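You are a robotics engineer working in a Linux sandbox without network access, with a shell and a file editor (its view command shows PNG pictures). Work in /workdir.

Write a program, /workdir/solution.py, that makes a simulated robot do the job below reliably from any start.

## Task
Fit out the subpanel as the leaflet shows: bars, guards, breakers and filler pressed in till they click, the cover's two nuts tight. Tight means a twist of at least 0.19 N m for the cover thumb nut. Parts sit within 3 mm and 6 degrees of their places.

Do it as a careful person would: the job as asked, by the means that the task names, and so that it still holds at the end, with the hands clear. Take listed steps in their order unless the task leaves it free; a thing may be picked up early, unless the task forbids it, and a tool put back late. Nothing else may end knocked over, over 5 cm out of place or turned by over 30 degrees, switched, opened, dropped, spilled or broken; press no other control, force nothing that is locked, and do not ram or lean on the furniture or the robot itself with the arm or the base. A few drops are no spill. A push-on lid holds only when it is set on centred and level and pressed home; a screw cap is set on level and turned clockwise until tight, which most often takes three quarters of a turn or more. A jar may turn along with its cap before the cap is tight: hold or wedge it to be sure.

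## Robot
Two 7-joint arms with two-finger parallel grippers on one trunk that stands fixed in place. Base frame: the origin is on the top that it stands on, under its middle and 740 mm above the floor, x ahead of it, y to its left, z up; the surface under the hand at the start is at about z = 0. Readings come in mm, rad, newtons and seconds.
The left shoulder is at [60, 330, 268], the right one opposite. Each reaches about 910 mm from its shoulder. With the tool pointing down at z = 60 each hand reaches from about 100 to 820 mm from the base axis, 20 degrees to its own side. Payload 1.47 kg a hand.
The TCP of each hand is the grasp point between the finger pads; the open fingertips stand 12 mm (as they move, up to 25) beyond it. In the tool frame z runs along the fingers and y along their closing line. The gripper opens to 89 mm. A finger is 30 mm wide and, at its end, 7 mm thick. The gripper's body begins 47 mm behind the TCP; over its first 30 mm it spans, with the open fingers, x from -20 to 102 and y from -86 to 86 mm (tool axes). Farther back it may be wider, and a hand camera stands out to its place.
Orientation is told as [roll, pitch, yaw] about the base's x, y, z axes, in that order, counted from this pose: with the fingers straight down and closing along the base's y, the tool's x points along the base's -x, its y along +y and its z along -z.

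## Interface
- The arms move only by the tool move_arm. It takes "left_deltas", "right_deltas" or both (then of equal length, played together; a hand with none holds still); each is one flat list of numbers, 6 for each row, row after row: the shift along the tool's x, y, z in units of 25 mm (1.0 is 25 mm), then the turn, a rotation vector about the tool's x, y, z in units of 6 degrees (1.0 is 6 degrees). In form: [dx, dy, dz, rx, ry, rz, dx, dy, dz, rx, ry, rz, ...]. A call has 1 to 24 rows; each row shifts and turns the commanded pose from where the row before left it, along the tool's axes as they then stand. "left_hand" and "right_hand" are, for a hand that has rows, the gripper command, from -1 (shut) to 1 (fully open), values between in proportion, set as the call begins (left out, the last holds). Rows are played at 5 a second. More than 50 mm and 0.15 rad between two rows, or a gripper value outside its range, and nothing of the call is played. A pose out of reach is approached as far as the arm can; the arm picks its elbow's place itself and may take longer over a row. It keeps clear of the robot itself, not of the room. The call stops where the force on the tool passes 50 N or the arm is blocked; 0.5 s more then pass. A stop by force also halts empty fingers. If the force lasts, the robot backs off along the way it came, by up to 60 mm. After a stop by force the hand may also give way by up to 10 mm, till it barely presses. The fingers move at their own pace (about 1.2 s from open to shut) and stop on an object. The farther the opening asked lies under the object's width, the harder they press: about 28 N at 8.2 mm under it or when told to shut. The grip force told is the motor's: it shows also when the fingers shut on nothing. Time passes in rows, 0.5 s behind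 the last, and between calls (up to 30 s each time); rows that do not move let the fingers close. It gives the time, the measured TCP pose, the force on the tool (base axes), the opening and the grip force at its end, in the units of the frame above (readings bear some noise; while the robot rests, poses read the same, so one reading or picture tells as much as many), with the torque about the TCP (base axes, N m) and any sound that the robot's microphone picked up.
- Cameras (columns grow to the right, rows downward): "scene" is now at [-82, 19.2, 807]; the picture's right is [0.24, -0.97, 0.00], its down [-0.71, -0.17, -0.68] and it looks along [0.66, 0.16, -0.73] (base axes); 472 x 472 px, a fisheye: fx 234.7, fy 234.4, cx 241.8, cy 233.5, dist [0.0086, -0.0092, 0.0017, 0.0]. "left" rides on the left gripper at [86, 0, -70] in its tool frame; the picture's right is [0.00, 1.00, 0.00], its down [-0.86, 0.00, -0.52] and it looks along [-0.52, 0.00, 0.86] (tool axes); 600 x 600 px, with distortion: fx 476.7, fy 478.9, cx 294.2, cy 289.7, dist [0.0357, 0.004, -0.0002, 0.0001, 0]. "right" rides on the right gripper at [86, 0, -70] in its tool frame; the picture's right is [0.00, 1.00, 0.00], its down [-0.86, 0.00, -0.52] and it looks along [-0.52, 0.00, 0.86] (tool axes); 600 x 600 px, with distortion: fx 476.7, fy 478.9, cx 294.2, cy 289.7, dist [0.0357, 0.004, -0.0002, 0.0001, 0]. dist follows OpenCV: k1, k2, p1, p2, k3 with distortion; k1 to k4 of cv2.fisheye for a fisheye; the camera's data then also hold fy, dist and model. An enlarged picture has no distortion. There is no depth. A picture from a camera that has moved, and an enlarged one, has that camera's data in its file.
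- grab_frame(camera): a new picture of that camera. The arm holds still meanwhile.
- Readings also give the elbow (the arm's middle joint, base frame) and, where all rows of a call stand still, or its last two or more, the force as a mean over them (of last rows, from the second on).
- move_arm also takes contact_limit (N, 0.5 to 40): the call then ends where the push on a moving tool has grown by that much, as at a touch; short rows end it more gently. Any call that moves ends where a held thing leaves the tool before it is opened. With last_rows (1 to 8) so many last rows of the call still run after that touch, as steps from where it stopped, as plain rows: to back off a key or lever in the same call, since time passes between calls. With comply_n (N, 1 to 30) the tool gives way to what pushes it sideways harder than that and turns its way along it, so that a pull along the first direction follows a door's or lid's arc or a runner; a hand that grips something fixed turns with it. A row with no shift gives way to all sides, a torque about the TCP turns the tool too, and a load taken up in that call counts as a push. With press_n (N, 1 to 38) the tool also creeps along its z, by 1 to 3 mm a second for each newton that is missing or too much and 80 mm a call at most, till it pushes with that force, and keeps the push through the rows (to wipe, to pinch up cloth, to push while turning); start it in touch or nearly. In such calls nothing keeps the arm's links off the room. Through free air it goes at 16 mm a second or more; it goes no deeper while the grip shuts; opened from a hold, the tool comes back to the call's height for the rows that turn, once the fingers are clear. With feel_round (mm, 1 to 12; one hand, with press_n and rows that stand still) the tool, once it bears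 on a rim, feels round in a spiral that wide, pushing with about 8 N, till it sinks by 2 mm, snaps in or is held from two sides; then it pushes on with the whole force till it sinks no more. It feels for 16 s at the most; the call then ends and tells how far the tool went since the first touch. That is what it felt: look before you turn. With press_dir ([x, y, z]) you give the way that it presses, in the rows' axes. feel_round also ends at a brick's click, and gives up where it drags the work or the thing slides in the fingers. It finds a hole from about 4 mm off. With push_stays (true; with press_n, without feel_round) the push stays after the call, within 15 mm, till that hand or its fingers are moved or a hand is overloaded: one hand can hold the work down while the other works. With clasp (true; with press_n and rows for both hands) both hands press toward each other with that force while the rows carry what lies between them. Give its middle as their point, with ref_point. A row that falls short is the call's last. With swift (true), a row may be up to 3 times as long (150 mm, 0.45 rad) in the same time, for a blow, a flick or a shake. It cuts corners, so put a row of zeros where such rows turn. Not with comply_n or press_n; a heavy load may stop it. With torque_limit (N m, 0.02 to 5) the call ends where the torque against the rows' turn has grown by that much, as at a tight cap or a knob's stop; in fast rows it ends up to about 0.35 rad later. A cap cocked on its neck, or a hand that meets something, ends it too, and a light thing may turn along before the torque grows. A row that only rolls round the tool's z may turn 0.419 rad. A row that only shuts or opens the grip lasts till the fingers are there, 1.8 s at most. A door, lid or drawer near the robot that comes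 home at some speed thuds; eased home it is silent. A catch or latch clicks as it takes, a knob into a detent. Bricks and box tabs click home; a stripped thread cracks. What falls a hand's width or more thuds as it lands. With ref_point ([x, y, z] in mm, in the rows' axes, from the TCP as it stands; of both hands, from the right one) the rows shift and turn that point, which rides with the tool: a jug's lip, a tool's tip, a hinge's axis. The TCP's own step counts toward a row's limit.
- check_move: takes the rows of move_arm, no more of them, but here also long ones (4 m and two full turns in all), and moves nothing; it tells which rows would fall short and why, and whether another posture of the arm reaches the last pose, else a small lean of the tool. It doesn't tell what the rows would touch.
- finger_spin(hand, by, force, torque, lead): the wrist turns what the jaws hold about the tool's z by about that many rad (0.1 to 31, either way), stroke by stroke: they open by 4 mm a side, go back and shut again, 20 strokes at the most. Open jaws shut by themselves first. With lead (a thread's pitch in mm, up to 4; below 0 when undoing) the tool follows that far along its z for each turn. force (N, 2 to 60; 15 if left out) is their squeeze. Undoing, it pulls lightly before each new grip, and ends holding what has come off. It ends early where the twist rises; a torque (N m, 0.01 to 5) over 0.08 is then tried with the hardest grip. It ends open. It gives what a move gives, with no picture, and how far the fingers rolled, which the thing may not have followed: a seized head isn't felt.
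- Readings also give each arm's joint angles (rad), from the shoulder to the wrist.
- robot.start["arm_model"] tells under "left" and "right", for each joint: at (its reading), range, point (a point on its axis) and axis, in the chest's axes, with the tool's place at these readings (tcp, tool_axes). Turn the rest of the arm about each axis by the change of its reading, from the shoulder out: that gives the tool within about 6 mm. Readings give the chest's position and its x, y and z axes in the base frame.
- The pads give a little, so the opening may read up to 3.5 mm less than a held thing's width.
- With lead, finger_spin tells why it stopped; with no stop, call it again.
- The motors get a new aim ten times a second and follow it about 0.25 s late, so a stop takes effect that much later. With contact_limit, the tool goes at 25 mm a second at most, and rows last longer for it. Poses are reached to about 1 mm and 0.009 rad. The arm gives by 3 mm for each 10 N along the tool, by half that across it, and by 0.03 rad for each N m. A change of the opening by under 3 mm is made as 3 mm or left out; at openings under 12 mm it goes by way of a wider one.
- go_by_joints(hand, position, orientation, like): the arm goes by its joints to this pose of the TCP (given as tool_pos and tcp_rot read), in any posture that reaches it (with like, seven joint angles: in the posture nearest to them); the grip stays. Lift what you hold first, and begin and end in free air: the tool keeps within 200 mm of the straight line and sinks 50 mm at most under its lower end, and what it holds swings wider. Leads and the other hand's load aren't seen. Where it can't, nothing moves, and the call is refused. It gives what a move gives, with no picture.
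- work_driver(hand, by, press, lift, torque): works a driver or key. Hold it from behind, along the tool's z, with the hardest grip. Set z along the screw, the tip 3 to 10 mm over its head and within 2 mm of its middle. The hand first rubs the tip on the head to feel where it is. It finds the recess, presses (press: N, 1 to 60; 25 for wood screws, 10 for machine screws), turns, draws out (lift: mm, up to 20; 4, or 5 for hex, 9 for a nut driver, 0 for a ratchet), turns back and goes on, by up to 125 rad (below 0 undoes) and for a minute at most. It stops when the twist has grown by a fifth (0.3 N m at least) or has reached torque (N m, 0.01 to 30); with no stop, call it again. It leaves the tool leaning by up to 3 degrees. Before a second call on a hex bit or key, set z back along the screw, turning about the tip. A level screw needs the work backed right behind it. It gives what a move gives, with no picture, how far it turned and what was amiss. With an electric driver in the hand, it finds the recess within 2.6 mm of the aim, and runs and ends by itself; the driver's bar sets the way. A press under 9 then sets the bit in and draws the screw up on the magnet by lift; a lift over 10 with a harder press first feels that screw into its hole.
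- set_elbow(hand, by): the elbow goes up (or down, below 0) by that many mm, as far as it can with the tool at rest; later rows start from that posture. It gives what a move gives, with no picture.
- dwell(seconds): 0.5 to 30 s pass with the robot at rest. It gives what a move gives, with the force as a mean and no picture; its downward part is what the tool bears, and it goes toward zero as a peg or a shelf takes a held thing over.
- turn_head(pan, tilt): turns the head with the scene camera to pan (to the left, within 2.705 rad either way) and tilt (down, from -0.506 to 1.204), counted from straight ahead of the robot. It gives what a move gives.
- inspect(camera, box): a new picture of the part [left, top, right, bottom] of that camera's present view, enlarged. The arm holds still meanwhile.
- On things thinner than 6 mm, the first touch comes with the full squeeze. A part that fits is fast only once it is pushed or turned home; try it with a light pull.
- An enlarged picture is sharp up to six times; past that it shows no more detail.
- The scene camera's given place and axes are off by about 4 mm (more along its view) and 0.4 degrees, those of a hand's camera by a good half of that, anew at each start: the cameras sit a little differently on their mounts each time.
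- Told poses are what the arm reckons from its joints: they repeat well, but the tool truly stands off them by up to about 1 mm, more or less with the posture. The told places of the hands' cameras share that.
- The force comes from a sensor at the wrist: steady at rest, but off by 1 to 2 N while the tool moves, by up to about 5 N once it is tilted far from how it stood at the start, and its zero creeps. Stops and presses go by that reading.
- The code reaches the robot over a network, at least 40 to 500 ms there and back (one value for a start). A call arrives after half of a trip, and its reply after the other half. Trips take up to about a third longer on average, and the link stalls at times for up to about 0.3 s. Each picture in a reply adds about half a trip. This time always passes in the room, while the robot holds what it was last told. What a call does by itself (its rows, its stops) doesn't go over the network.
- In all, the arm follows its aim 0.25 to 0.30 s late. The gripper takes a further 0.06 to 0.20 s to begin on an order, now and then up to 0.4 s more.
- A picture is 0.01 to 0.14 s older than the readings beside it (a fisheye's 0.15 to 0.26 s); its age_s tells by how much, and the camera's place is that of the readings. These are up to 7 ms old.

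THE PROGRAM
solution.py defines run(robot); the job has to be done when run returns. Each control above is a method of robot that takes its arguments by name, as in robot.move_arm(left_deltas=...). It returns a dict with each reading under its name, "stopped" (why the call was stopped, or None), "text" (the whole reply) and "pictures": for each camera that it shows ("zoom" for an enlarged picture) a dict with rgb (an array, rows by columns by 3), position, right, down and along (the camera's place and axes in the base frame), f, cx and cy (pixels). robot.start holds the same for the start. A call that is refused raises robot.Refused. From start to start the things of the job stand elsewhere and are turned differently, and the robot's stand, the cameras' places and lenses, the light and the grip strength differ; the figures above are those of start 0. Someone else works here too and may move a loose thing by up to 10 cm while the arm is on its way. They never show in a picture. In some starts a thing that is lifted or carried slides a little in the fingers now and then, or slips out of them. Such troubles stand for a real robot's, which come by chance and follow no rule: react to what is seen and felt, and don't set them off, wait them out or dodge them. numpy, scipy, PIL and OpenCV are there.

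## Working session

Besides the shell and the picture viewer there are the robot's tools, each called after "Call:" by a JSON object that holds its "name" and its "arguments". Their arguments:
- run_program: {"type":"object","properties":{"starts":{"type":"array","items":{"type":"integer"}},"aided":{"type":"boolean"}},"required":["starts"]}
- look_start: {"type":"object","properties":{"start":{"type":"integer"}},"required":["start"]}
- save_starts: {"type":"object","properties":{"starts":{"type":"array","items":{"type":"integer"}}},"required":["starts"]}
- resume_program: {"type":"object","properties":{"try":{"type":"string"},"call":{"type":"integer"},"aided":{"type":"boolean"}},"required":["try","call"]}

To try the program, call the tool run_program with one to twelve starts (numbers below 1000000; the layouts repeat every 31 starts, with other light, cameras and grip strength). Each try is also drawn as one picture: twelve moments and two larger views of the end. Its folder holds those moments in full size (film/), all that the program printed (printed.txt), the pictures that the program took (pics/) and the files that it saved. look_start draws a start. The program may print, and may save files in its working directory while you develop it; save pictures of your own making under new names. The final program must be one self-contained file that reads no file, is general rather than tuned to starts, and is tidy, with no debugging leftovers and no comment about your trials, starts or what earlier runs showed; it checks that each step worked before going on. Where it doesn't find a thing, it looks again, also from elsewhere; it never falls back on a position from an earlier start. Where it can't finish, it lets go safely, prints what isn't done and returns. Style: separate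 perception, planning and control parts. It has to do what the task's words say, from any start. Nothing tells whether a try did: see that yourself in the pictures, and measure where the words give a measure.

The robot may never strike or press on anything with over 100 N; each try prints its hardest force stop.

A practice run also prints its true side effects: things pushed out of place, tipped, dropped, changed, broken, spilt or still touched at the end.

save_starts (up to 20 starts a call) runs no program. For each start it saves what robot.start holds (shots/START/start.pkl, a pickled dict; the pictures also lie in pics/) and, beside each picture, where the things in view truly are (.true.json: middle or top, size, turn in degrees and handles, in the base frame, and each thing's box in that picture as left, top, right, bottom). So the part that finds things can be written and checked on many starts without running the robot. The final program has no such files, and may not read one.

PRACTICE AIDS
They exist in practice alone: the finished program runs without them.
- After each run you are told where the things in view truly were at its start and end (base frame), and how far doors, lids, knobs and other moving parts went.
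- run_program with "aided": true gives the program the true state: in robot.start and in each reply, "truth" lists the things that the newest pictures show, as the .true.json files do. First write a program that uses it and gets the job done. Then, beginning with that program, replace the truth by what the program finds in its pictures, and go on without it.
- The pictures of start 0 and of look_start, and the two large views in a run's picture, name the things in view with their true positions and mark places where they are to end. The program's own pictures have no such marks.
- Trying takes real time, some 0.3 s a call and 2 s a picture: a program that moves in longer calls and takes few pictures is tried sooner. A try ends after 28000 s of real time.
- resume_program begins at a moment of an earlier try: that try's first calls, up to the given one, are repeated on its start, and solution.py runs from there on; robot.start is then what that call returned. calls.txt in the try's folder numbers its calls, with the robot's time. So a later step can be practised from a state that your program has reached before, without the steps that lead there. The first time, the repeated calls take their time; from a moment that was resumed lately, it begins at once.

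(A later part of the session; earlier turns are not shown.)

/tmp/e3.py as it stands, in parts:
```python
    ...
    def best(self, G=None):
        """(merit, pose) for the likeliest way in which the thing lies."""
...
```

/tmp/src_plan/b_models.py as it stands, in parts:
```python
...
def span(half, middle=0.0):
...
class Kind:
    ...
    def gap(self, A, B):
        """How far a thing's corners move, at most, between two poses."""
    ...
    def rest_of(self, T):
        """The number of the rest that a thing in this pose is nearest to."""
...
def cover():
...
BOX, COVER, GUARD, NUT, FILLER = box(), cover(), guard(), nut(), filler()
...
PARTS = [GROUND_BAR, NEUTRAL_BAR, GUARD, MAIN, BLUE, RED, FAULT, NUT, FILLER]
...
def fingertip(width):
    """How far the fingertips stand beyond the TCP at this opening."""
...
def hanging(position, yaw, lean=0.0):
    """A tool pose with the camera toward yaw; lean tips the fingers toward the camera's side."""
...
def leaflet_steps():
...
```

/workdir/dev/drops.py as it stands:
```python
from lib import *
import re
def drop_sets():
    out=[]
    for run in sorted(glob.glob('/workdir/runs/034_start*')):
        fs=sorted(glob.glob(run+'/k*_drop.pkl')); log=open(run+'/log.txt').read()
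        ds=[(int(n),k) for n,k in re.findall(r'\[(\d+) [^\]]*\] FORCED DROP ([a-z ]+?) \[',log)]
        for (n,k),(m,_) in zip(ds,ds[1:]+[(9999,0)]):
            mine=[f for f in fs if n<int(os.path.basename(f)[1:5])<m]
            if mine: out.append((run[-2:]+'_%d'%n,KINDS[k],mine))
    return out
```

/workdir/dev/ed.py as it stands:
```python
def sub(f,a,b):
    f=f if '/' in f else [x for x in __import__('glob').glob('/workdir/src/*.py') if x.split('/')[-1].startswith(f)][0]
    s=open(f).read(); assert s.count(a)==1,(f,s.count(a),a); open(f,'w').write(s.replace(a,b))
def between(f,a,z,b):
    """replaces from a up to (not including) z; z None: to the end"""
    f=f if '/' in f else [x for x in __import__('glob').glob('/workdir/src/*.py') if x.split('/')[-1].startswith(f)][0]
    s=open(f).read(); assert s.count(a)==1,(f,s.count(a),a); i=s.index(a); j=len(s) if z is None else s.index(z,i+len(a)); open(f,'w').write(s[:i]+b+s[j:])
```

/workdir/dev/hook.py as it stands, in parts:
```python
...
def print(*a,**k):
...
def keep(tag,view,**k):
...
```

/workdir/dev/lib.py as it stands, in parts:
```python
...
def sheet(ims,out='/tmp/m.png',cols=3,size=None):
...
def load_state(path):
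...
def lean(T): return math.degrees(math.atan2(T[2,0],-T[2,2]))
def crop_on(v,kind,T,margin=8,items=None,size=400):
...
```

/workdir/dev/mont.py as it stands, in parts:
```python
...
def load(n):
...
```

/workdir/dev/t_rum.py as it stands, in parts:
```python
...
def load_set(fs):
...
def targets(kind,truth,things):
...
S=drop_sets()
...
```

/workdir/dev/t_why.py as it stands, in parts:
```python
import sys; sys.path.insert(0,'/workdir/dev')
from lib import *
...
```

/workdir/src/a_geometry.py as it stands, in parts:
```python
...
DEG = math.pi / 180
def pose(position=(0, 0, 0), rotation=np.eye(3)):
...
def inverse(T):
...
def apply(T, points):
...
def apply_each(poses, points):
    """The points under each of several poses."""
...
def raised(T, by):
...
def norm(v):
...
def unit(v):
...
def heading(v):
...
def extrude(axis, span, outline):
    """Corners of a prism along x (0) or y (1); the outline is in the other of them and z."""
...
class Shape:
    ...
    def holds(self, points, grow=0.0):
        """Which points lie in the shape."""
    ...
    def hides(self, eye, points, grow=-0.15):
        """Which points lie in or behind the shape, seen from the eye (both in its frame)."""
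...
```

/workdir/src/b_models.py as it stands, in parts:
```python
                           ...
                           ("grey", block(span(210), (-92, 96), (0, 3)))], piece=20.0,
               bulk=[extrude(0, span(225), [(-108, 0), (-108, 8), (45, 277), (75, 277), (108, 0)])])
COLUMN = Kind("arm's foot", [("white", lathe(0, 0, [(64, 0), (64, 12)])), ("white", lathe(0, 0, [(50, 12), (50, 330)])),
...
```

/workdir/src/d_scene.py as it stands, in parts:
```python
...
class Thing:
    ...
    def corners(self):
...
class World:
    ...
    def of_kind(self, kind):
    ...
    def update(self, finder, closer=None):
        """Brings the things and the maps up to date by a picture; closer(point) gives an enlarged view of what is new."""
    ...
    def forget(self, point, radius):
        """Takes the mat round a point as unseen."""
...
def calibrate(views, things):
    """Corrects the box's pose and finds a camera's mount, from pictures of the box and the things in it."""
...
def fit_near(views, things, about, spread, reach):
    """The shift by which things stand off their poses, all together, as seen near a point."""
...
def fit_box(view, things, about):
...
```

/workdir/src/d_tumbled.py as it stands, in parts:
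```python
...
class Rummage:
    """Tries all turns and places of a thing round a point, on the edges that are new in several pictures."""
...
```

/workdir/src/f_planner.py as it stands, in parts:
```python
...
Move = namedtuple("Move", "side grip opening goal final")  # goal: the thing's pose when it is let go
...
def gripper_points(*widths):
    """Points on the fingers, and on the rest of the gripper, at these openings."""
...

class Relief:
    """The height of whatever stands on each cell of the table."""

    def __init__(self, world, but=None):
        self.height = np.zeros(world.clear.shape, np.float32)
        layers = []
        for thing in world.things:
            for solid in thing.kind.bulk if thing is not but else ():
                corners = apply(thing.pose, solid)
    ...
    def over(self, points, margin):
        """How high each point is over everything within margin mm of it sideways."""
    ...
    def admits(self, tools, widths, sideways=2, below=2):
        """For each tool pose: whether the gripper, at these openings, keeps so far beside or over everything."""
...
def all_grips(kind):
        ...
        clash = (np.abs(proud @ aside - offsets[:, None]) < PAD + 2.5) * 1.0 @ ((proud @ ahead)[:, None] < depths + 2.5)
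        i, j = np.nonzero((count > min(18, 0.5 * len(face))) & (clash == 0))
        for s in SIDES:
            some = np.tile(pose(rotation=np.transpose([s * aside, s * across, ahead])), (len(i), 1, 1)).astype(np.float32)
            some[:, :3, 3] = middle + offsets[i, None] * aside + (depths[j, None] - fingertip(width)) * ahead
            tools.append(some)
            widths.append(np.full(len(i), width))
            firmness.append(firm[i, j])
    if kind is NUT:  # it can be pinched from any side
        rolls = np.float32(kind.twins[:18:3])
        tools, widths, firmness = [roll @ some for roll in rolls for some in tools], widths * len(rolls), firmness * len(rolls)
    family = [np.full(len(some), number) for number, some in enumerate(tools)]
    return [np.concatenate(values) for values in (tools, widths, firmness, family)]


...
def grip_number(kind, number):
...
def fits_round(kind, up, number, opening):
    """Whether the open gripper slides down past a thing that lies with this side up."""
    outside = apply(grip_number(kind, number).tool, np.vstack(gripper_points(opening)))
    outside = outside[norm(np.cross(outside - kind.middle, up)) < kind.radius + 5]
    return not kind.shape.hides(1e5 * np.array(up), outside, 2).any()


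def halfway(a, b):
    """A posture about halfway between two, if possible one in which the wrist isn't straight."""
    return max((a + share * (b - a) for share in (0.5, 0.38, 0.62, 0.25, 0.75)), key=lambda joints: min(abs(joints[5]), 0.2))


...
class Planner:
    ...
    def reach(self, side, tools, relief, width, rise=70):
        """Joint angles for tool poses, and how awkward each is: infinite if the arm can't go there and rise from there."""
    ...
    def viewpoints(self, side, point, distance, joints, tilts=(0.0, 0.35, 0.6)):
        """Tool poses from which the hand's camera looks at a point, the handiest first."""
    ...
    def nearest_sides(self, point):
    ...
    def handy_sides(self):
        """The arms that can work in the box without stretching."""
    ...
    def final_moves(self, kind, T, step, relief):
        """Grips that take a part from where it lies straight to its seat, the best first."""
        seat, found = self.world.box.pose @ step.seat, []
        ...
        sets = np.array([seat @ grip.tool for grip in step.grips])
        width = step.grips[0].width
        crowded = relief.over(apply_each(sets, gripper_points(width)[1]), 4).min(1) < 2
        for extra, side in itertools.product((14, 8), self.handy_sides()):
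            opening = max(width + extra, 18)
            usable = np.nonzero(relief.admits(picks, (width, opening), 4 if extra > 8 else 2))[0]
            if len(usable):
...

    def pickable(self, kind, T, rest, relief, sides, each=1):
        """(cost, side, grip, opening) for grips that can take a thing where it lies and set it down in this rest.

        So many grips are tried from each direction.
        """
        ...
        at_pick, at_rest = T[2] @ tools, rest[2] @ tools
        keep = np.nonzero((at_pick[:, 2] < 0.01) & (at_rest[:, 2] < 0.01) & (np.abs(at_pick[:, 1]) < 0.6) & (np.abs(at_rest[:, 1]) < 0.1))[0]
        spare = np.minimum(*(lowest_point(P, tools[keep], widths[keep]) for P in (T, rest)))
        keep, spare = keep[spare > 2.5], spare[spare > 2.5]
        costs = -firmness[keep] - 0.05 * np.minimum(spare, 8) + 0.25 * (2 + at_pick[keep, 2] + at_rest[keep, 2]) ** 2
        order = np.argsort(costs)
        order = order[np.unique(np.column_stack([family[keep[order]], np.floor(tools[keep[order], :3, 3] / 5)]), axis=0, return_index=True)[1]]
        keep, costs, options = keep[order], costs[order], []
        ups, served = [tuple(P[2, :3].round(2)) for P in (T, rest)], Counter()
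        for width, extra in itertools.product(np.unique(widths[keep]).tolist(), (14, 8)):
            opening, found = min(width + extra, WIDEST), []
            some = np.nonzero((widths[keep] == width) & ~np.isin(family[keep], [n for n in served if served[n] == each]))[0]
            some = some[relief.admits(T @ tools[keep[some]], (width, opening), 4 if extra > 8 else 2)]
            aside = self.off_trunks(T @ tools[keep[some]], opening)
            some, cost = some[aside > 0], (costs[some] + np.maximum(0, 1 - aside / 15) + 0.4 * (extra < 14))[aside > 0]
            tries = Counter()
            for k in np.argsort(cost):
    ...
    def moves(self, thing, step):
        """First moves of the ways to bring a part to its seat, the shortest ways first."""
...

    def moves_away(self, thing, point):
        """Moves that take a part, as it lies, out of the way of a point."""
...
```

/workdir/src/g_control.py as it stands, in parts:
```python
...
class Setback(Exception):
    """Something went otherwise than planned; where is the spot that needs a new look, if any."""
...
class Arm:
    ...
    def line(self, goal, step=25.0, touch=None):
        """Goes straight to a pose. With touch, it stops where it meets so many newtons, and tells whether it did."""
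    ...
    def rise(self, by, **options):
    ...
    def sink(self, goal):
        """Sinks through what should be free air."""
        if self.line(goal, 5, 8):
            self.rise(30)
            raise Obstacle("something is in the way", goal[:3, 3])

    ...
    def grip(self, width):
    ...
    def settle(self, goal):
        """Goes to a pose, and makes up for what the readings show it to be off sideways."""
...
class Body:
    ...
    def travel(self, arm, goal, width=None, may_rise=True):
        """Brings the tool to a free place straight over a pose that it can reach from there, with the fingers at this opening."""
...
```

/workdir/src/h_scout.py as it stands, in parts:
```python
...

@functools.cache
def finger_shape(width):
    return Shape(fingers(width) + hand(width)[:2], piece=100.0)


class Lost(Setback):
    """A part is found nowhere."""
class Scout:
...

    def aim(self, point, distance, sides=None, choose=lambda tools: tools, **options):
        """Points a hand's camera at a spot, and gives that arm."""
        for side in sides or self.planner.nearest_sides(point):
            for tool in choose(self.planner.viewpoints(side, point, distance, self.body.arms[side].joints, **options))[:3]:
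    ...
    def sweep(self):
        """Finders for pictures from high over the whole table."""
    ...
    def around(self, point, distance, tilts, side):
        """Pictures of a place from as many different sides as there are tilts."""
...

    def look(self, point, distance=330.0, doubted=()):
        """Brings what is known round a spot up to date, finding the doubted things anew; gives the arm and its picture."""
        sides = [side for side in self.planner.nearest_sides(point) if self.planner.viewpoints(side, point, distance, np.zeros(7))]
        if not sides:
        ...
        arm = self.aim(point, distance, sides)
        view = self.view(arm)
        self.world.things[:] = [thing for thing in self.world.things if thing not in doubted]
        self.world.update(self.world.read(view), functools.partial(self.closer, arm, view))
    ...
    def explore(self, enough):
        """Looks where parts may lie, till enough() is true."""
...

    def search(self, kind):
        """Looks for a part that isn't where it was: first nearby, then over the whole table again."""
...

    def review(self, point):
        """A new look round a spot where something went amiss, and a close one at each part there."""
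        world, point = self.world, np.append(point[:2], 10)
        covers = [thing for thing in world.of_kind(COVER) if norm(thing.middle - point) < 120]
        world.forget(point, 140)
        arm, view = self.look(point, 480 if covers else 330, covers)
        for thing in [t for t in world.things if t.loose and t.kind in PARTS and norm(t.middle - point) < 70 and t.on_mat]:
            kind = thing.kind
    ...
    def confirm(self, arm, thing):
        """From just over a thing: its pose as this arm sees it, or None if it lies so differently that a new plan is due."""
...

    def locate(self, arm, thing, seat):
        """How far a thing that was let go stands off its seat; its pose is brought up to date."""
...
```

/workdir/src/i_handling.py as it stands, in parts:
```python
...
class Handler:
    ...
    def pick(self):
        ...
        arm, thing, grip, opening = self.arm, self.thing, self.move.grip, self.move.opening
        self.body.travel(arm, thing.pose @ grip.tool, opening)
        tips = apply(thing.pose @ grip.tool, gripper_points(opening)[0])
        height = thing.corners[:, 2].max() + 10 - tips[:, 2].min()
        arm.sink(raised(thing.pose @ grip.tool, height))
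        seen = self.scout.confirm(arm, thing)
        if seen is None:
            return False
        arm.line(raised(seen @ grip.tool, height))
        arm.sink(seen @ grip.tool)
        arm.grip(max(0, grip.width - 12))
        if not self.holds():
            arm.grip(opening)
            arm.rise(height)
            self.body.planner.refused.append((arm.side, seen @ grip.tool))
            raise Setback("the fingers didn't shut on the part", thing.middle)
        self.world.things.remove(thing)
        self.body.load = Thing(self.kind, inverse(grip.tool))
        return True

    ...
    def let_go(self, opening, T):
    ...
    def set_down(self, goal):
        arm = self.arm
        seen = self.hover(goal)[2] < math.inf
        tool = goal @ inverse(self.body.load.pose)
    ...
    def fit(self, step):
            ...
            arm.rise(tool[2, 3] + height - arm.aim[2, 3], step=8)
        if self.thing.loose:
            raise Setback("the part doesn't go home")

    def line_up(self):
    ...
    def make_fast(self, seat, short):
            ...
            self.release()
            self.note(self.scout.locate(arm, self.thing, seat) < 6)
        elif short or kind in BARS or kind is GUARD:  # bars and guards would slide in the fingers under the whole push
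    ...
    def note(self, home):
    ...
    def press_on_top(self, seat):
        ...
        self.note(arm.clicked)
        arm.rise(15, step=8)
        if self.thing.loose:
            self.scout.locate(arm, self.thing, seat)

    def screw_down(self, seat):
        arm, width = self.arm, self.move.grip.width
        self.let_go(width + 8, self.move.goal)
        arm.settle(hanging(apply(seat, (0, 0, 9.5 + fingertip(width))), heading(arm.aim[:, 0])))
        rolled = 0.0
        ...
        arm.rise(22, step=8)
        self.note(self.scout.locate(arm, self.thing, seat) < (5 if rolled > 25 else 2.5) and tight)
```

```bash
cd /workdir; export OMP_NUM_THREADS=1 OPENBLAS_NUM_THREADS=1; python3 - <<'E'
import sys; sys.path.insert(0,'/workdir/dev')
from ed import *
sub('b_','bulk=[extrude(0, span(225), [(-108, 0), (-108, 8), (45, 277), (75, 277), (108, 0)])]','bulk=[extrude(0, span(220), [(-96, 0), (62, 275), (75, 275), (100, 0)])]')
E
python3 dev/t_why.py 5,458,340 11,475,323 | grep -v "^   w"; sleep 420; cat /tmp/rum.txt; tail -n +19 /tmp/plan1.txt | cut -c1-250
```

```text
5 blue breaker [458.2  340.24  12.  ] rest 1 r foot 398 in box frame [-81.14 128.68  12.  ]
  rest 0 []
  rest 1 [('left', 0, 44.0), ('left', 15, 72.0), ('left', 23, 72.0), ('left', -7, 44.0), ('left', 7, 72.0), ('left', 7, 44.0)]
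  rest 2 []
  rest 3 []
  rest 4 []
11 ground fault breaker [475.73 323.74  12.  ] rest 1 r foot 416 in box frame [-64.13 145.87  12.  ]
  rest 0 []
  rest 1 [('left', 23, 72.0), ('left', -7, 42.0), ('left', 7, 42.0), ('left', 15, 72.0), ('left', 0, 42.0), ('left', 15, 42.0)]
  rest 2 []
  rest 3 []
  rest 4 []
0 45_118 ground bar 49s merit 1.17 1.5 0 [  0.69   0.47   2.2    1.     0.37 474.86]
1 45_206 neutral bar 33s merit 1.28 1.6 0 [  0.65   0.6    0.85   0.8    0.3  517.34]
2 45_231 guard 18s merit 1.26 0.7 0 [  0.7    0.68   0.92   0.     0.42 201.01]
3 46_173 neutral bar 34s merit 1.23 3.8 0 [  0.59   0.67   1.36   0.4    0.99 540.19]
4 46_198 guard 18s merit 1.08 4.0 0 [  0.61   0.58   0.58   0.     1.17 186.59]
5 46_223 guard 17s merit 1.14 4.1 0 [  0.66   0.58   0.42   0.     1.22 185.45]
6 47_402 guard 17s merit 0.90 0.8 0 [  0.62   0.54   6.45   0.     0.08 135.03]
7 47_453 main breaker 44s merit 1.21 0.8 0 [  0.63   0.67   3.     0.     0.76 821.15]
8 47_500 blue breaker 42s merit 1.08 0.5 0 [  0.61   0.6    5.2    0.     0.91 813.84]
9 48_562 blue breaker 53s merit 1.13 1.3 0 [  0.63   0.59   3.27   0.     0.33 818.82]
10 48_608 blue breaker 45s merit 1.06 2.0 0 [  0.6    0.61   6.32   0.     0.63 834.62]
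11 49_379 blue breaker 47s merit 1.13 1.3 0 [  0.58   0.62   2.25   0.     0.01 806.06]
18 ground[2:-7>83/w16 0:-30>60/w13 F]18s neutral[2:-7>83/w16 ^F] guard[RF] main[1:-38>-38/w72 0:-23>67/w72 F]13s no blue breaker in bay 6 ground[1:7>7/w64 0:-23>67/w72 F]9s moves 24 72s
19 ground[2:-7>83/w16 0:60>-30/w13 F]16s guard[^F] blue[3:-23>67/w73 0:-23>67/w24 F] red[1:0>0/w72 ^0:-30>60/w72 F]10s cover[RF] moves 26 72s
20 ground[1:-23>-23/w72 2:-7>83/w16 0:-30>60/w13 F]24s neutral[2:-7>83/w16 0:52>-38/w13 F]17s red[^0:-7>83/w42 F] ground[^0:52>-38/w72 F] nut[F^] moves 24 71s
21 ground[1:-0>-0/w16 2:-7>83/w16 0:60>-30/w13 F]24s neutral[2:-7>83/w16 ^F] red[1:7>7/w72 0:-23>67/w72 F] cover[RF] nut[R^F] moves 26 71s
22 ground[2:-7>83/w16 R^0:75>-15/w13 RF]17s neutral[^2:-7>83/w16 F] guard[^F] blue[^0:-38>52/w72 F] red[^0:-23>67/w72 F] red[R0:-23>67/w72 F] ground[1:0>0/w72 R0:-23>67/w72 F]13s cover[RF] nut[RF] moves 24 69s
23 ground[2:-7>83/w16 0:60>-30/w13 F^]10s neutral[2:-7>83/w16 2:60>60/w13 F]10s moves 23 48s
```

```bash
cd /workdir; export OMP_NUM_THREADS=1 OPENBLAS_NUM_THREADS=1; grep -h "calib\|box fit" runs/034_start46/log.txt | head -5; python3 - <<'E'
import sys; sys.path.insert(0,'dev')
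from t_rum import *
for i in (0,3,4,7,9,11,14,17):
    tag,kind,fs=S[i]; views,things,truth,d=load_set(fs)
    box=[t for t in things if t.kind is BOX][0]
    ch,m=fit_near(views,[box],box.middle,(3,3,3,.01,.01,.01),6)
    print(tag,box.pose[:3,3],[(o['centre']) for o in truth if 'panel' in o['name'] and 'cover' not in o['name'] and 'leaf' not in o['name']],m.x[:3],round(m.support,2), os.path.exists(f'/tmp/B{i}.pkl') and apply(pickle.load(open(f'/tmp/B{i}.pkl','rb'))[1],kind.middle), targets(kind,truth,things))
E
```

```text
[27 66s 245]  calib [ 0.89 -2.9  -2.26  0.23  4.29  0.37  3.47  0.34  0.47] sup 0.55 4 [0.02 0.02 0.   0.29 0.2  0.05]
[116 218s 850]  box fit [-2.41 -0.46  0.87 -2.48  0.29 -2.28] sup 0.75 seen 446
45_118 [330.9  160.37   0.  ] [] [-0.21 -0.15 -0.37] 0.65 [309.46  96.61  29.28] [(array([309.,  96.,  28.]), 0)]
46_173 [281.44 413.12   0.  ] [] [-0.05 -0.35  0.68] 0.52 [273.53 448.54  29.32] [(array([272., 446.,  27.]), 90)]
46_198 [281.44 413.12   0.  ] [] [-0.17 -0.49  0.64] 0.47 [262.5  371.49  32.76] [(array([261., 369.,  30.]), 94)]
47_453 [330.16  59.73   0.  ] [] [ 0.02 -0.14 -0.37] 0.55 [343.25 -24.68  55.31] [(array([343., -24.,  55.]), 90)]
48_562 [ 329.77 -139.92    0.  ] [] [ 0.05 -0.09  0.16] 0.55 [ 324.39 -143.42   42.18] [(array([ 324., -143.,   41.]), 94)]
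49_379 [329.45 -40.21   0.  ] [] [ 0.23 -0.45 -0.41] 0.52 [377.99 -25.05  61.26] [(array([378., -25.,  60.]), 79)]
50_631 [ 330.2 -140.     0. ] [] [-0.03 -0.07 -0.07] 0.54 False [(array([ 300., -140.,   64.]), 71)]
51_632 [331.18 260.25   0.  ] [] [-0.   -0.44 -0.21] 0.61 False [(array([316., 155.,  58.]), 47)]
```

```bash
cd /workdir; export OMP_NUM_THREADS=1 OPENBLAS_NUM_THREADS=1; for r in runs/034_start*; do echo $r $(grep -h " calib" $r/log.txt | head -1 | cut -c1-150); done; python3 - <<'E'
import sys; sys.path.insert(0,'dev')
from lib import *
for r in sorted(glob.glob('runs/034_start*')):
    w,P,_,d=load_state(sorted(glob.glob(r+'/s0*.pkl'))[0]); print(r,w.box.pose[:2,3],round(heading(w.box.pose[:,0])/DEG,2))
fs=sorted(glob.glob('runs/034_start46/o0027_cal*.jpg'))
sheet([cv2.imread(f)[...,::-1] for f in fs],'/tmp/m.png',4,450)
E
cat /tmp/rum.txt | tail -n +13
```

```text
runs/034_start45 [28 74s 246] calib [ 0.02 0.88 0.49 0.09 1.67 1.04 4.61 -0.16 0.09] sup 0.69 4 [0.02 0.01 0. 0.28 0.16 0.05]
runs/034_start46 [27 66s 245] calib [ 0.89 -2.9 -2.26 0.23 4.29 0.37 3.47 0.34 0.47] sup 0.55 4 [0.02 0.02 0. 0.29 0.2 0.05]
runs/034_start47 [28 79s 277] calib [-0.24 -3.55 4.31 0.94 1.13 -3.37 0.05 -0.66 -0.58] sup 0.62 4 [0.02 0.01 0. 0.29 0.18 0.05]
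runs/034_start48 [31 80s 281] calib [ 0.97 0.64 4.48 -1.8 1.11 -4.71 5.63 6.92 -2.84] sup 0.68 4 [0.02 0.02 0. 0.28 0.17 0.05]
runs/034_start49 [29 86s 282] calib [ 1.29 -1.14 2.74 -2.95 1.79 -4.9 2.87 2.99 -4.82] sup 0.58 4 [0.02 0.01 0. 0.29 0.18 0.05]
runs/034_start50 [30 71s 251] calib [-2.95 -2.33 0.4 0.21 4.15 -0.21 1.68 2.32 -0.36] sup 0.59 4 [0.02 0.02 0. 0.28 0.17 0.05]
runs/034_start51 [28 69s 248] calib [-0.2 -3.73 -0.3 1.23 2.5 -2.66 0.45 0.2 -0.96] sup 0.65 4 [0.02 0.01 0. 0.29 0.18 0.05]
runs/034_start56 [27 67s 222] calib [ 1.86 -1.77 -1.13 -0.73 2.38 -3.66 2.95 1.88 -0.9 ] sup 0.65 4 [0.02 0.01 0. 0.28 0.18 0.05]
runs/034_start63 [27 62s 217] calib [ 1.06 2.37 -1.67 -0.3 0.34 -1.49 4.56 4.28 0.88] sup 0.62 4 [0.02 0.01 0. 0.3 0.18 0.05]
runs/034_start66 [34 80s 294] calib [ 0.05 5.16 3.35 0.31 -2.69 1.61 4.34 6.31 -3.24] sup 0.65 4 [0.02 0.01 0. 0.29 0.17 0.05]
runs/034_start71 [27 66s 241] calib [ 1.8 0.56 -1.75 0.51 1.54 -2.92 3.82 2.36 0.98] sup 0.70 4 [0.02 0.01 0. 0.29 0.18 0.05]
runs/034_start72 [27 68s 240] calib [-0.18 1.27 -0.51 0.7 -0.25 -2.8 3.67 -1.65 -0.26] sup 0.64 4 [0.02 0.01 0. 0.3 0.18 0.05]
runs/034_start45 [330.9  160.37] -89.97
runs/034_start46 [281.44 413.12] -89.87
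runs/034_start47 [330.16  59.73] -89.93
runs/034_start48 [ 329.77 -139.92] -89.88
runs/034_start49 [329.45 -40.21] -89.62
runs/034_start50 [ 330.2 -140. ] -90.06
runs/034_start51 [331.18 260.25] -90.09
runs/034_start56 [329.69 360.03] -89.86
runs/034_start63 [329.86 359.66] -90.03
runs/034_start66 [279.29 411.09] -89.72
runs/034_start71 [329.53 359.85] -90.13
runs/034_start72 [329.62 360.97] -89.91
12 49_429 blue breaker 52s merit 0.90 1.2 0 [  0.54   0.55   8.74   0.     0.22 861.54]
13 49_474 red breaker 46s merit 0.80 1.6 0 [  0.49   0.5    9.55   0.     1.83 700.42]
```

View /tmp/m.png

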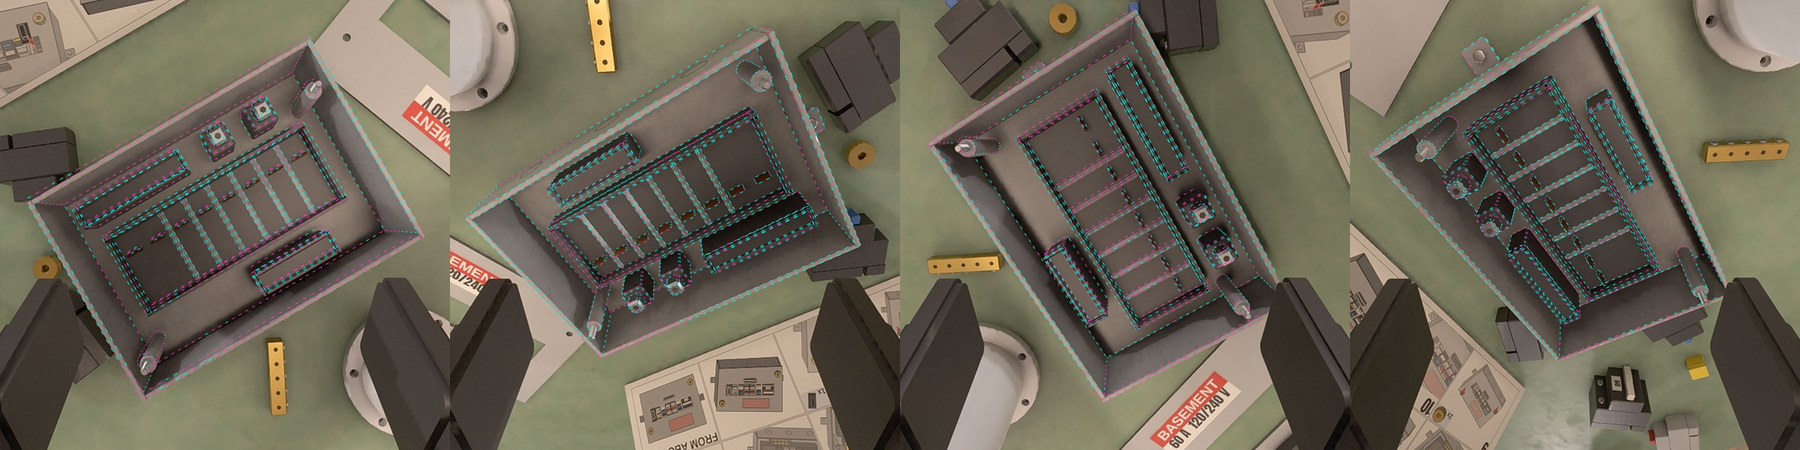

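```bash
cd /workdir; export OMP_NUM_THREADS=1 OPENBLAS_NUM_THREADS=1; cat >> dev/t_pick.py <<'E'
import sys; sys.path.insert(0,'/workdir/dev')
from t_rum import *
def setup(i):
    tag,kind,fs=S[i]; run='/workdir/runs/034_start'+tag[:2]; n=int(tag[3:])
    st=[f for f in sorted(glob.glob(run+'/s0*.pkl')) if int(os.path.basename(f)[1:5])<n][-1]
    w,P,steps,_=load_state(st); views,things,truth,d=load_set(fs); P.refused.clear()
    w.things[:]=things; w.box=[t for t in things if t.kind is BOX][0]
    w.fitted=[t for t in things if not t.loose and t.kind in PARTS+[COVER]]
    m,T=pickle.load(open(f'/tmp/B{i}.pkl','rb')); th=Thing(kind,T); w.things.append(th)
    return w,P,th,[s for s in leaflet_steps() if s.kind is kind and not any(norm(f.pose[:3,3]-(w.box.pose@s.seat)[:3,3])<3 for f in w.fitted)][0],views
if __name__=='__main__':
  for i in map(int,sys.argv[1:]):
    w,P,th,step,views=setup(i); t0=time.process_time(); m=next(P.moves(th,step),None)
    g=m and th.pose@m.grip.tool
    print(i,S[i][0],th.kind.name,apply(inverse(w.box.pose),th.middle),'up',th.pose[2,:3],'%.0fs'%(time.process_time()-t0),m and (m.side,'final' if m.final else th.kind.rest_of(m.goal),m.grip.width,m.opening,'lean %.0f roll %.0f'%(lean(g),math.degrees(math.asin(g[2,1])))),flush=True)
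E
sleep 300; tail -n +15 /tmp/rum.txt; tail -n +25 /tmp/plan1.txt | cut -c1-250
```

```text
14 50_631 red breaker 46s merit 0.68 1.6 0 [  0.41   0.46   9.3    0.     0.35 566.62]
15 50_681 red breaker 52s merit 1.20 0.7 0 [  0.58   0.67   1.03   0.     0.43 846.43]
16 50_734 ground fault breaker 57s merit 0.81 1.1 0 [  0.49   0.54   9.54   0.     1.36 650.22]
17 51_632 ground fault breaker 55s merit 1.14 1.5 0 [  0.65   0.69   9.04   0.     0.19 887.09]
18 56_655 cover 40s merit 1.25 1.2 0 [   0.66    0.69    3.79    0.      1.99 1195.09]
19 66_754 nut 16s merit 0.51 99.0 0 [ 0.61  0.61  0.    0.    4.1  33.43]
20 66_783 filler 24s merit 1.04 1.7 1 [  0.5    0.64   1.38   0.     1.95 301.  ]
21 71_733 filler 24s merit 1.01 1.3 0 [  0.54   0.56   1.67   0.     0.16 307.48]
22 72_940 nut 16s merit 1.28 0.9 2 [  0.69   0.78   0.61   0.     0.51 107.69]
23 72_965 nut 17s merit 1.25 1.0 2 [  0.67   0.79   2.41   0.     0.41 110.24]
24 ground[1:-0>-0/w16 2:-7>83/w16 0:-30>60/w13 F]29s neutral[2:-7>83/w16 2:60>60/w13 F]12s guard[^F] red[1:-7>-7/w64 0:-23>67/w72 F]12s nut[0:-38>-38/w24 RF] filler[^0:0>0/w24 F] moves 28 90s
25 ground[1:-0>-0/w16 2:-7>83/w16 0:60>-30/w13 F^]27s neutral[2:-7>83/w16 2:60>60/w16 F]18s red[1:23>23/w72 0:-23>67/w72 F]8s moves 27 83s
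26 ground[1:-0>-0/w16 2:-7>83/w16 0:-30>60/w13 F]33s neutral[^2:0>90/w16 0:52>-38/w13 F]22s blue[^0:52>-38/w72 F] nut[^F] nut[F^] filler[^0:-7>-7/w12 F] moves 26 88s
27 ground[2:-7>83/w16 0:52>-38/w13 F]14s red[^0:52>-38/w72 F] ground[^4:-0>90/w44 0:45>-45/w24 F]13s nut[^0:7>7/w24 F] nut[F^] moves 24 62s
28 ground[2:-22>68/w16 0:-30>60/w13 F]18s neutral[^1:-0>-0/w16 2:-7>83/w16 F]17s red[1:7>7/w72 0:-23>67/w72 F]9s cover[RF] nut[RF] moves 24 72s
29 ground[2:-7>83/w16 0:60>-30/w13 F]14s neutral[2:-7>83/w16 R^F] guard[^F] blue[1:0>0/w72 0:-23>67/w72 F]12s red[R1:7>7/w72 R0:-23>67/w72 RF] cover[RF] nut[RF] no near nut filler[^0:-0>-0/w24 F] moves 25 67s
```

```bash
cd /workdir; export OMP_NUM_THREADS=1 OPENBLAS_NUM_THREADS=1; timeout 560 python3 dev/t_pick.py $(seq 0 24); tail -n +21 /tmp/rum.txt
```

```text
0 45_118 ground bar [ 63.75 -21.46  29.28] up [0. 0. 1.] 1s None
1 45_206 neutral bar [-69.04  15.87  37.38] up [-0.24  0.97  0.07] 3s ('left', 2, 16.0, 30.0, 'lean -9 roll -4')
2 45_231 guard [-56.32 -23.27  31.29] up [0.99 0.15 0.02] 3s ('left', 1, 22.0, 36.0, 'lean -22 roll 9')
3 46_173 neutral bar [-35.44  -7.83  29.32] up [ 0.01  1.   -0.  ] 7s ('left', 2, 16.0, 24.0, 'lean -7 roll -0')
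4 46_198 guard [ 41.58 -19.03  32.76] up [ 0.08 -0.99 -0.07] 2s ('left', 1, 22.0, 36.0, 'lean -19 roll 5')
5 46_223 guard [ 41.8  -18.77  32.9 ] up [-0.07  1.   -0.06] 2s ('left', 1, 22.0, 36.0, 'lean -18 roll 4')
6 47_402 guard [109.39  79.13  15.37] up [0.03 1.   0.  ] 0s None
7 47_453 main breaker [84.42 12.99 55.31] up [-1.    0.05  0.01] 4s ('left', 0, 72.0, 86.0, 'lean -22 roll -3')
8 47_500 blue breaker [-44.02   9.75  41.39] up [0.97 0.19 0.12] 3s ('left', 0, 72.0, 86.0, 'lean -23 roll 11')
9 48_562 blue breaker [ 3.49 -5.38 42.18] up [ 1.   -0.01 -0.07] 2s ('left', 0, 72.0, 86.0, 'lean -26 roll -1')
10 48_608 blue breaker [ -5.11 -21.78  76.96] up [0.76 0.26 0.6 ] 1s ('left', 'final', 42, 56, 'lean 52 roll -15')
11 49_379 blue breaker [-14.84  48.63  61.26] up [ 0.88 -0.43  0.18] 2s ('left', 0, 72.0, 86.0, 'lean -11 roll -26')
12 49_429 blue breaker [-17.06  51.5   61.98] up [ 0.89 -0.43  0.17] 2s ('left', 0, 72.0, 86.0, 'lean -12 roll -26')
13 49_474 red breaker [ -8.39 -13.69  69.23] up [-0.12  0.7   0.71] 1s ('left', 'final', 42, 56, 'lean -10 roll -44')
14 50_631 red breaker [  0.57 -30.65  65.45] up [-0.16 -0.94  0.32] 3s ('left', 0, 24.0, 38.0, 'lean 4 roll -9')
15 50_681 red breaker [54.92 70.67 74.66] up [-0.97  0.04  0.24] 2s ('left', 0, 72.0, 86.0, 'lean -16 roll -2')
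16 50_734 ground fault breaker [-32.85  39.22  81.  ] up [ 0.62 -0.56 -0.56] 7s ('left', 1, 72.0, 86.0, 'lean -42 roll -34')
17 51_632 ground fault breaker [105.2  -13.67  58.62] up [-0.7  -0.22  0.68] 1s ('left', 0, 72.0, 86.0, 'lean -16 roll 13')
18 56_655 cover [-1.63 -4.08 94.11] up [ 0. -0.  1.] 1s ('left', 'final', 12, 26, 'lean -0 roll -0')
19 66_754 nut [-35.98  77.85  63.61] up [ 0.83  0.37 -0.42] 1s None
20 66_783 filler [ 44.07 -28.2   86.63] up [-0.28 -0.36  0.89] 2s None
21 71_733 filler [100.67  25.45  80.32] up [ 0.88 -0.01 -0.47] 15s None
22 72_940 nut [42.76 42.11 77.79] up [ 0.04 -0.01  1.  ] 1s ('left', 'final', 24, 32, 'lean -2 roll 2')
23 72_965 nut [42.45 42.32 77.77] up [ 0.05 -0.    1.  ] 0s ('left', 'final', 24, 32, 'lean -1 roll -3')
24 72_991 filler [107.63   2.97  81.74] up [-0.89 -0.   -0.45] 0s None
20 66_783 filler 24s merit 1.04 1.7 1 [  0.5    0.64   1.38   0.     1.95 301.  ]
21 71_733 filler 24s merit 1.01 1.3 0 [  0.54   0.56   1.67   0.     0.16 307.48]
22 72_940 nut 16s merit 1.28 0.9 2 [  0.69   0.78   0.61   0.     0.51 107.69]
23 72_965 nut 17s merit 1.25 1.0 2 [  0.67   0.79   2.41   0.     0.41 110.24]
24 72_991 filler 21s merit 0.87 2.2 0 [  0.5    0.5    3.21   0.     1.24 249.81]
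```

```bash
cd /workdir; pgrep -af python | head; cat > /tmp/e4.py <<'E'
import sys; sys.path.insert(0,'/workdir/dev')
from ed import *
# ---- planner: approach in the plane of the pads
sub('f_','''class Relief:''','''def backed_off(tools, height):
    """Tool poses drawn back along the pads till they are so much higher: straight up, where the fingers close level."""
    tools = np.array(tools, float)
    way = Z - tools[..., 2:3, 1] * tools[..., :3, 1]
    tools[..., :3, 3] += height * way / np.maximum(way[..., 2:], 0.1)
    return tools


class Relief:''')
sub('f_','''

@functools.cache
def all_grips(kind):''','''
    def lets_in(self, tools, widths, sideways):
        """For each tool pose: whether the gripper has room there and on its way in."""
        free = self.admits(tools, widths, sideways)
        for height in (10, 25, 45):
            some = free & (np.abs(tools[:, 2, 1]) > 0.1)
            free[some] = self.admits(backed_off(tools[some], height), widths[1:], sideways)
        return free


@functools.cache
def all_grips(kind):''')
between('f_','''    """Whether the open gripper slides down past a thing''','def halfway(','''    """Whether the open gripper slides in past a thing that lies with this side up."""
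    tool = grip_number(kind, number).tool
    outside, up = apply(tool, np.vstack(gripper_points(opening))), unit(up - (up @ tool[:3, 1]) * tool[:3, 1])
    outside = outside[norm(np.cross(outside - kind.middle, up)) < kind.radius + 5]
    return not kind.shape.hides(1e5 * up, outside, min(2, (opening - grip_number(kind, number).width) / 4)).any()


''')
sub('f_','''            usable = np.nonzero(relief.admits(picks, (width, opening), 4 if extra > 8 else 2))[0]''','''            usable = np.nonzero(relief.lets_in(picks, (width, opening), 4 if extra > 8 else 2) & upright)[0]''')
sub('f_','''        width = step.grips[0].width
''','''        width, upright = step.grips[0].width, (picks[:, 2, 2] < 0.01) & (np.abs(picks[:, 2, 1]) < 0.75)
''')
sub('f_','(np.abs(at_pick[:, 1]) < 0.6)','(np.abs(at_pick[:, 1]) < 0.75)')
sub('f_','''0.25 * (2 + at_pick[keep, 2] + at_rest[keep, 2]) ** 2
''','''0.25 * (2 + at_pick[keep, 2] + at_rest[keep, 2]) ** 2 + at_pick[keep, 1] ** 2
''')
sub('f_','''        order = order[np.unique(np.column_stack([family[keep[order]], np.floor(tools[keep[order], :3, 3] / 5)]), axis=0, return_index=True)[1]]
''','''        if each == 1:
            order = order[np.unique(np.column_stack([family[keep[order]], np.floor(tools[keep[order], :3, 3] / 5)]), axis=0, return_index=True)[1]]
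''')
sub('f_','''itertools.product(np.unique(widths[keep]).tolist(), (14, 8)):''','''itertools.product(np.unique(widths[keep]).tolist(), (14, 8) if each == 1 else (14, 8, 5)):''')
sub('f_','''            some = some[relief.admits(T @ tools[keep[some]], (width, opening), 4 if extra > 8 else 2)]''','''            some = some[relief.lets_in(T @ tools[keep[some]], (width, opening), 2 * (extra // 6))]''')
sub('f_','''+ 0.4 * (extra < 14))[aside > 0]''','''+ 0.4 * (extra < 14) + (extra < 8))[aside > 0]''')
sub('f_','''        So many grips are tried from each direction.''','''        So many grips are tried from each direction; with more than one, tight ones too.''')
sub('f_','''    def moves_away(self''','''    def finishing_move(self, step):
        """The move that only makes fast a part which already sits on its seat, or None."""
        seat, relief = self.world.box.pose @ step.seat, Relief(self.world)
        for side in self.handy_sides():
            _, awkward = self.reach(side, [raised(seat @ grip.tool, 25) for grip in step.grips], relief, 20)
            if np.isfinite(awkward.min()):
                grip = step.grips[awkward.argmin()]
                return Move(side, grip, grip.width + 8, seat, True)
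        return None

    def moves_away(self''')
# ---- handling
between('i_','''        self.body.travel(arm, thing.pose @ grip.tool, opening)''','''        self.world.things.remove(thing)''','''        tips = apply(thing.pose @ grip.tool, gripper_points(opening)[0])
        height = thing.corners[:, 2].max() + 10 - tips[:, 2].min()
        self.body.travel(arm, backed_off(thing.pose @ grip.tool, height) if not thing.on_mat else thing.pose @ grip.tool, opening)
        arm.sink(backed_off(thing.pose @ grip.tool, height))
        seen = self.scout.confirm(arm, thing)
        if seen is None:
            return False
        above = backed_off(seen @ grip.tool, height)
        arm.line(above)
        arm.sink(seen @ grip.tool)
        arm.grip(max(0, grip.width - 12))
        if not self.holds():
            arm.grip(opening)
            arm.line(above)
            self.body.planner.refused.append((arm.side, seen @ grip.tool))
            raise Setback("the fingers didn't shut on the part", thing.middle)
''')
sub('i_','''        if self.thing.loose:
            raise Setback("the part doesn't go home")
''','''        self.check_home()

    def finish(self):
        """Makes fast a part that already sits on its seat."""
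        arm, world, goal = self.arm, self.world, self.move.goal
        if self.kind is COVER:
            return self.note(True)
        self.body.travel(arm, raised(goal @ self.move.grip.tool, 40), self.move.opening)
        arm.sink(raised(goal @ self.move.grip.tool, 40))
        seat = fit_box(self.scout.view(arm), [world.box] + world.fitted, goal[:3, 3])[0] @ goal
        if self.kind is NUT:
            arm.sink(raised(seat @ self.move.grip.tool, 6))
            self.screw_down(seat)
        else:
            self.press_on_top(seat)
        self.check_home()

    def check_home(self):
        if self.thing.loose:
            raise Setback("the part doesn't go home", self.move.goal[:3, 3])
''')
sub('i_','''        if kind is NUT:
            self.screw_down(seat)
        elif''','''        if kind is NUT:
            self.let_go(self.move.grip.width + 8, self.move.goal)
            self.screw_down(seat)
        elif''')
sub('i_','''        arm, width = self.arm, self.move.grip.width
        self.let_go(width + 8, self.move.goal)
        arm.settle(hanging(apply(seat, (0, 0, 9.5 + fingertip(width))), heading(arm.aim[:, 0])))''','''        arm = self.arm
        arm.settle(hanging(apply(seat, (0, 0, 9.5 + fingertip(self.move.grip.width))), heading(arm.aim[:, 0])))''')
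sub('i_','''        arm.rise(15, step=8)
        if self.thing.loose:
            self.scout.locate(arm, self.thing, seat)
''','''        arm.rise(15, step=8)
''')
sub('i_','self.note(self.scout.locate(arm, self.thing, seat) < 6)','self.note(self.scout.off_seat(arm, kind, seat) < 6)')
sub('i_','self.note(self.scout.locate(arm, self.thing, seat) < (5 if rolled > 25 else 2.5) and tight)','self.note(tight and self.scout.off_seat(arm, NUT, seat) < (5 if rolled > 25 else 2.5))')
sub('g_','''        if self.line(goal, 5, 8):
            self.rise(30)
''','''        start = self.aim
        if self.line(goal, 5, 8):
            self.line(pose(30 * unit(start[:3, 3] - goal[:3, 3])) @ self.aim)
''')
# ---- scout
between('h_','''    def locate(''',None,'''    def off_seat(self, arm, kind, seat):
        """How far a thing that was let go stands off its seat."""
        spread = (0.4, 0.4, 3, 0.003, 0.003, 1e-4) if kind is NUT else (2, 2, 3, 3 / kind.radius, 3 / kind.radius, 2 / kind.radius)
        change, match = fit_near([self.view(arm)], [Thing(kind, seat)], apply(seat, kind.middle), spread, 8)
        return kind.gap(change @ seat, seat) if match.support > 0.3 else math.inf
''')
between('h_','''    def search(self, kind):''','''    def review(''','''    def rummage(self, kind, point):
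        """Looks from all sides for a part that may lie in any pose near a point."""
        point, distance = np.append(point[:2], 35), 440 if kind is COVER else 300
        with contextlib.suppress(Setback):
            views = self.around(point, distance, (0.0, 0.5, 0.45, 0.55, 0.4), self.sides_for(point, distance)[0])
            merit, T = Rummage(views, self.world, kind, point).best()
            if merit > 0.65:
                self.world.things.append(Thing(kind, T))

    def search(self, kind, count=1, spot=None):
        """Looks till so many such parts are known: by the spot where one went, on the mat, in the box, then everywhere."""
        world, box = self.world, self.world.box.middle

        def enough():
            return len(world.of_kind(kind)) >= count

        def look_anew():
            world.forget(box, math.inf)
            for finder in self.sweep():
                world.update(finder)
            self.explore(enough)
        places = [box] + [cover.middle for cover in world.of_kind(COVER) if kind is not COVER]
        ways = [functools.partial(self.explore, enough)] + [functools.partial(self.rummage, kind, place) for place in places] + [look_anew]
        if spot is not None:
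            ways.insert(0, functools.partial(self.rummage, kind, box + 0.4 * (spot - box) if norm((spot - box)[:2]) < 200 else spot))
        for way in ways:
            if not enough():
                way()
        if not enough():
            raise Lost(f"a {kind.name} isn't in sight")

''')
between('h_','''        covers = [thing for thing in world.of_kind(COVER)''','''        for thing in [t for t''','''        world.things[:] = [thing for thing in world.things if not thing.loose or thing.on_mat or norm((thing.middle - point)[:2]) > 150]
        covers = [thing for thing in world.of_kind(COVER) if norm(thing.middle - point) < 120]
        world.forget(point, 140)
        arm, view = self.look(point, 480 if covers else 330, covers)
''')
between('h_','''        sides = [side for side in self.planner.nearest_sides(point) if''','''        view = self.view(arm)
        self.world.things''','''        arm = self.aim(point, distance, self.sides_for(point, distance))
''')
sub('h_','''    def look(self, point''','''    def sides_for(self, point, distance):
        """The arms whose cameras can look at a point; the first is made ready for it."""
        sides = [side for side in self.planner.nearest_sides(point) if self.planner.viewpoints(side, point, distance, np.zeros(7))]
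        if not sides:
            raise Setback("no camera gets a view of the place")
        self.calibrate(sides[0])
        return sides

    def look(self, point''')
sub('h_','''    def aim(self, point, distance, sides=None,''','''    def aim(self, point, distance, sides,''')
sub('h_','''for side in sides or self.planner.nearest_sides(point):''','''for side in sides:''')
E
python3 /tmp/e4.py && export OMP_NUM_THREADS=1 OPENBLAS_NUM_THREADS=1 && timeout 560 python3 dev/t_pick.py 0 6 10 11 13 16 20 21 24; tail -n 1 /tmp/plan1.txt
```

```text
0 45_118 ground bar [ 63.75 -21.46  29.28] up [0. 0. 1.] 1s None
6 47_402 guard [109.39  79.13  15.37] up [0.03 1.   0.  ] 1s None
10 48_608 blue breaker [ -5.11 -21.78  76.96] up [0.76 0.26 0.6 ] 1s ('left', 'final', 42, 56, 'lean 52 roll -15')
11 49_379 blue breaker [-14.84  48.63  61.26] up [ 0.88 -0.43  0.18] 3s ('left', 0, 72.0, 86.0, 'lean -26 roll -26')
13 49_474 red breaker [ -8.39 -13.69  69.23] up [-0.12  0.7   0.71] 1s ('left', 'final', 42, 56, 'lean -10 roll -44')
16 50_734 ground fault breaker [-32.85  39.22  81.  ] up [ 0.62 -0.56 -0.56] 6s ('left', 1, 72.0, 86.0, 'lean -42 roll -34')
20 66_783 filler [ 44.07 -28.2   86.63] up [-0.28 -0.36  0.89] 3s ('left', 0, 12.0, 17.0, 'lean 15 roll 16')
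21 71_733 filler [100.67  25.45  80.32] up [ 0.88 -0.01 -0.47] 16s None
24 72_991 filler [107.63   2.97  81.74] up [-0.89 -0.   -0.45] 0s None
30 ground[1:0>0/w16 2:-7>83/w16 0:60>-30/w13 F]24s blue[1:0>0/w64 0:52>-38/w72 F]12s red[^0:-23>67/w72 F] red[^0:-23>67/w72 F] nut[RF] nut[RF] moves 26 74s
```

```bash
cd /workdir; export OMP_NUM_THREADS=1 OPENBLAS_NUM_THREADS=1; python3 - <<'E'
import sys; sys.path.insert(0,'dev')
from t_pick import *
ims=[]
for i in (0,6,21,24):
    w,P,th,step,views=setup(i); kind,T=th.kind,th.pose; R=Relief(w,th)
    tools,widths,firm,fam=all_grips(kind); a=T[2]@tools
    keep=np.nonzero((a[:,2]<0.01)&(np.abs(a[:,1])<0.75))[0]
    for wd in np.unique(widths[keep]):
        k=keep[widths[keep]==wd]; G=T@tools[k]; wd=float(wd)
        f,h=gripper_points(wd,wd+5)
        of=np.concatenate([R.over(apply_each(g,f),0).min(1) for g in np.array_split(G,1+len(G)//500)]); oh=np.concatenate([R.over(apply_each(g,h),4).min(1)-4 for g in np.array_split(G,1+len(G)//500)])
        o=np.minimum(of,oh); b=o.argmax()
        print(i,kind.name,wd,len(k),'best room %.1f'%o[b],'fingers %.1f hand %.1f'%(of[b],oh[b]),'lean %.0f'%lean(G[b]),(o>2).sum())
    print([len(P.pickable(kind,T,r,R,('left',),8)) for r in kind.rests])
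    ims+=[crop_on(v,kind,T,40) for v in views[:2]]
sheet(ims,'/tmp/m.png',4,400)
E
```

```text
0 ground bar 13.0 21150 best room 1.6 fingers 1.6 hand 39.8 lean -7 0
0 ground bar 72.0 13202 best room -0.2 fingers -0.2 hand 20.0 lean -0 0
[0, 0, 0, 0]
6 guard 22.0 16284 best room -36.7 fingers -36.7 hand -20.1 lean 45 0
[0, 0, 0]
21 filler 52.0 11240 best room 10.9 fingers 10.9 hand 32.9 lean -13 311
[0, 70, 48]
24 filler 52.0 11240 best room -5.6 fingers -5.6 hand 30.6 lean 55 0
[0, 0, 0]
```

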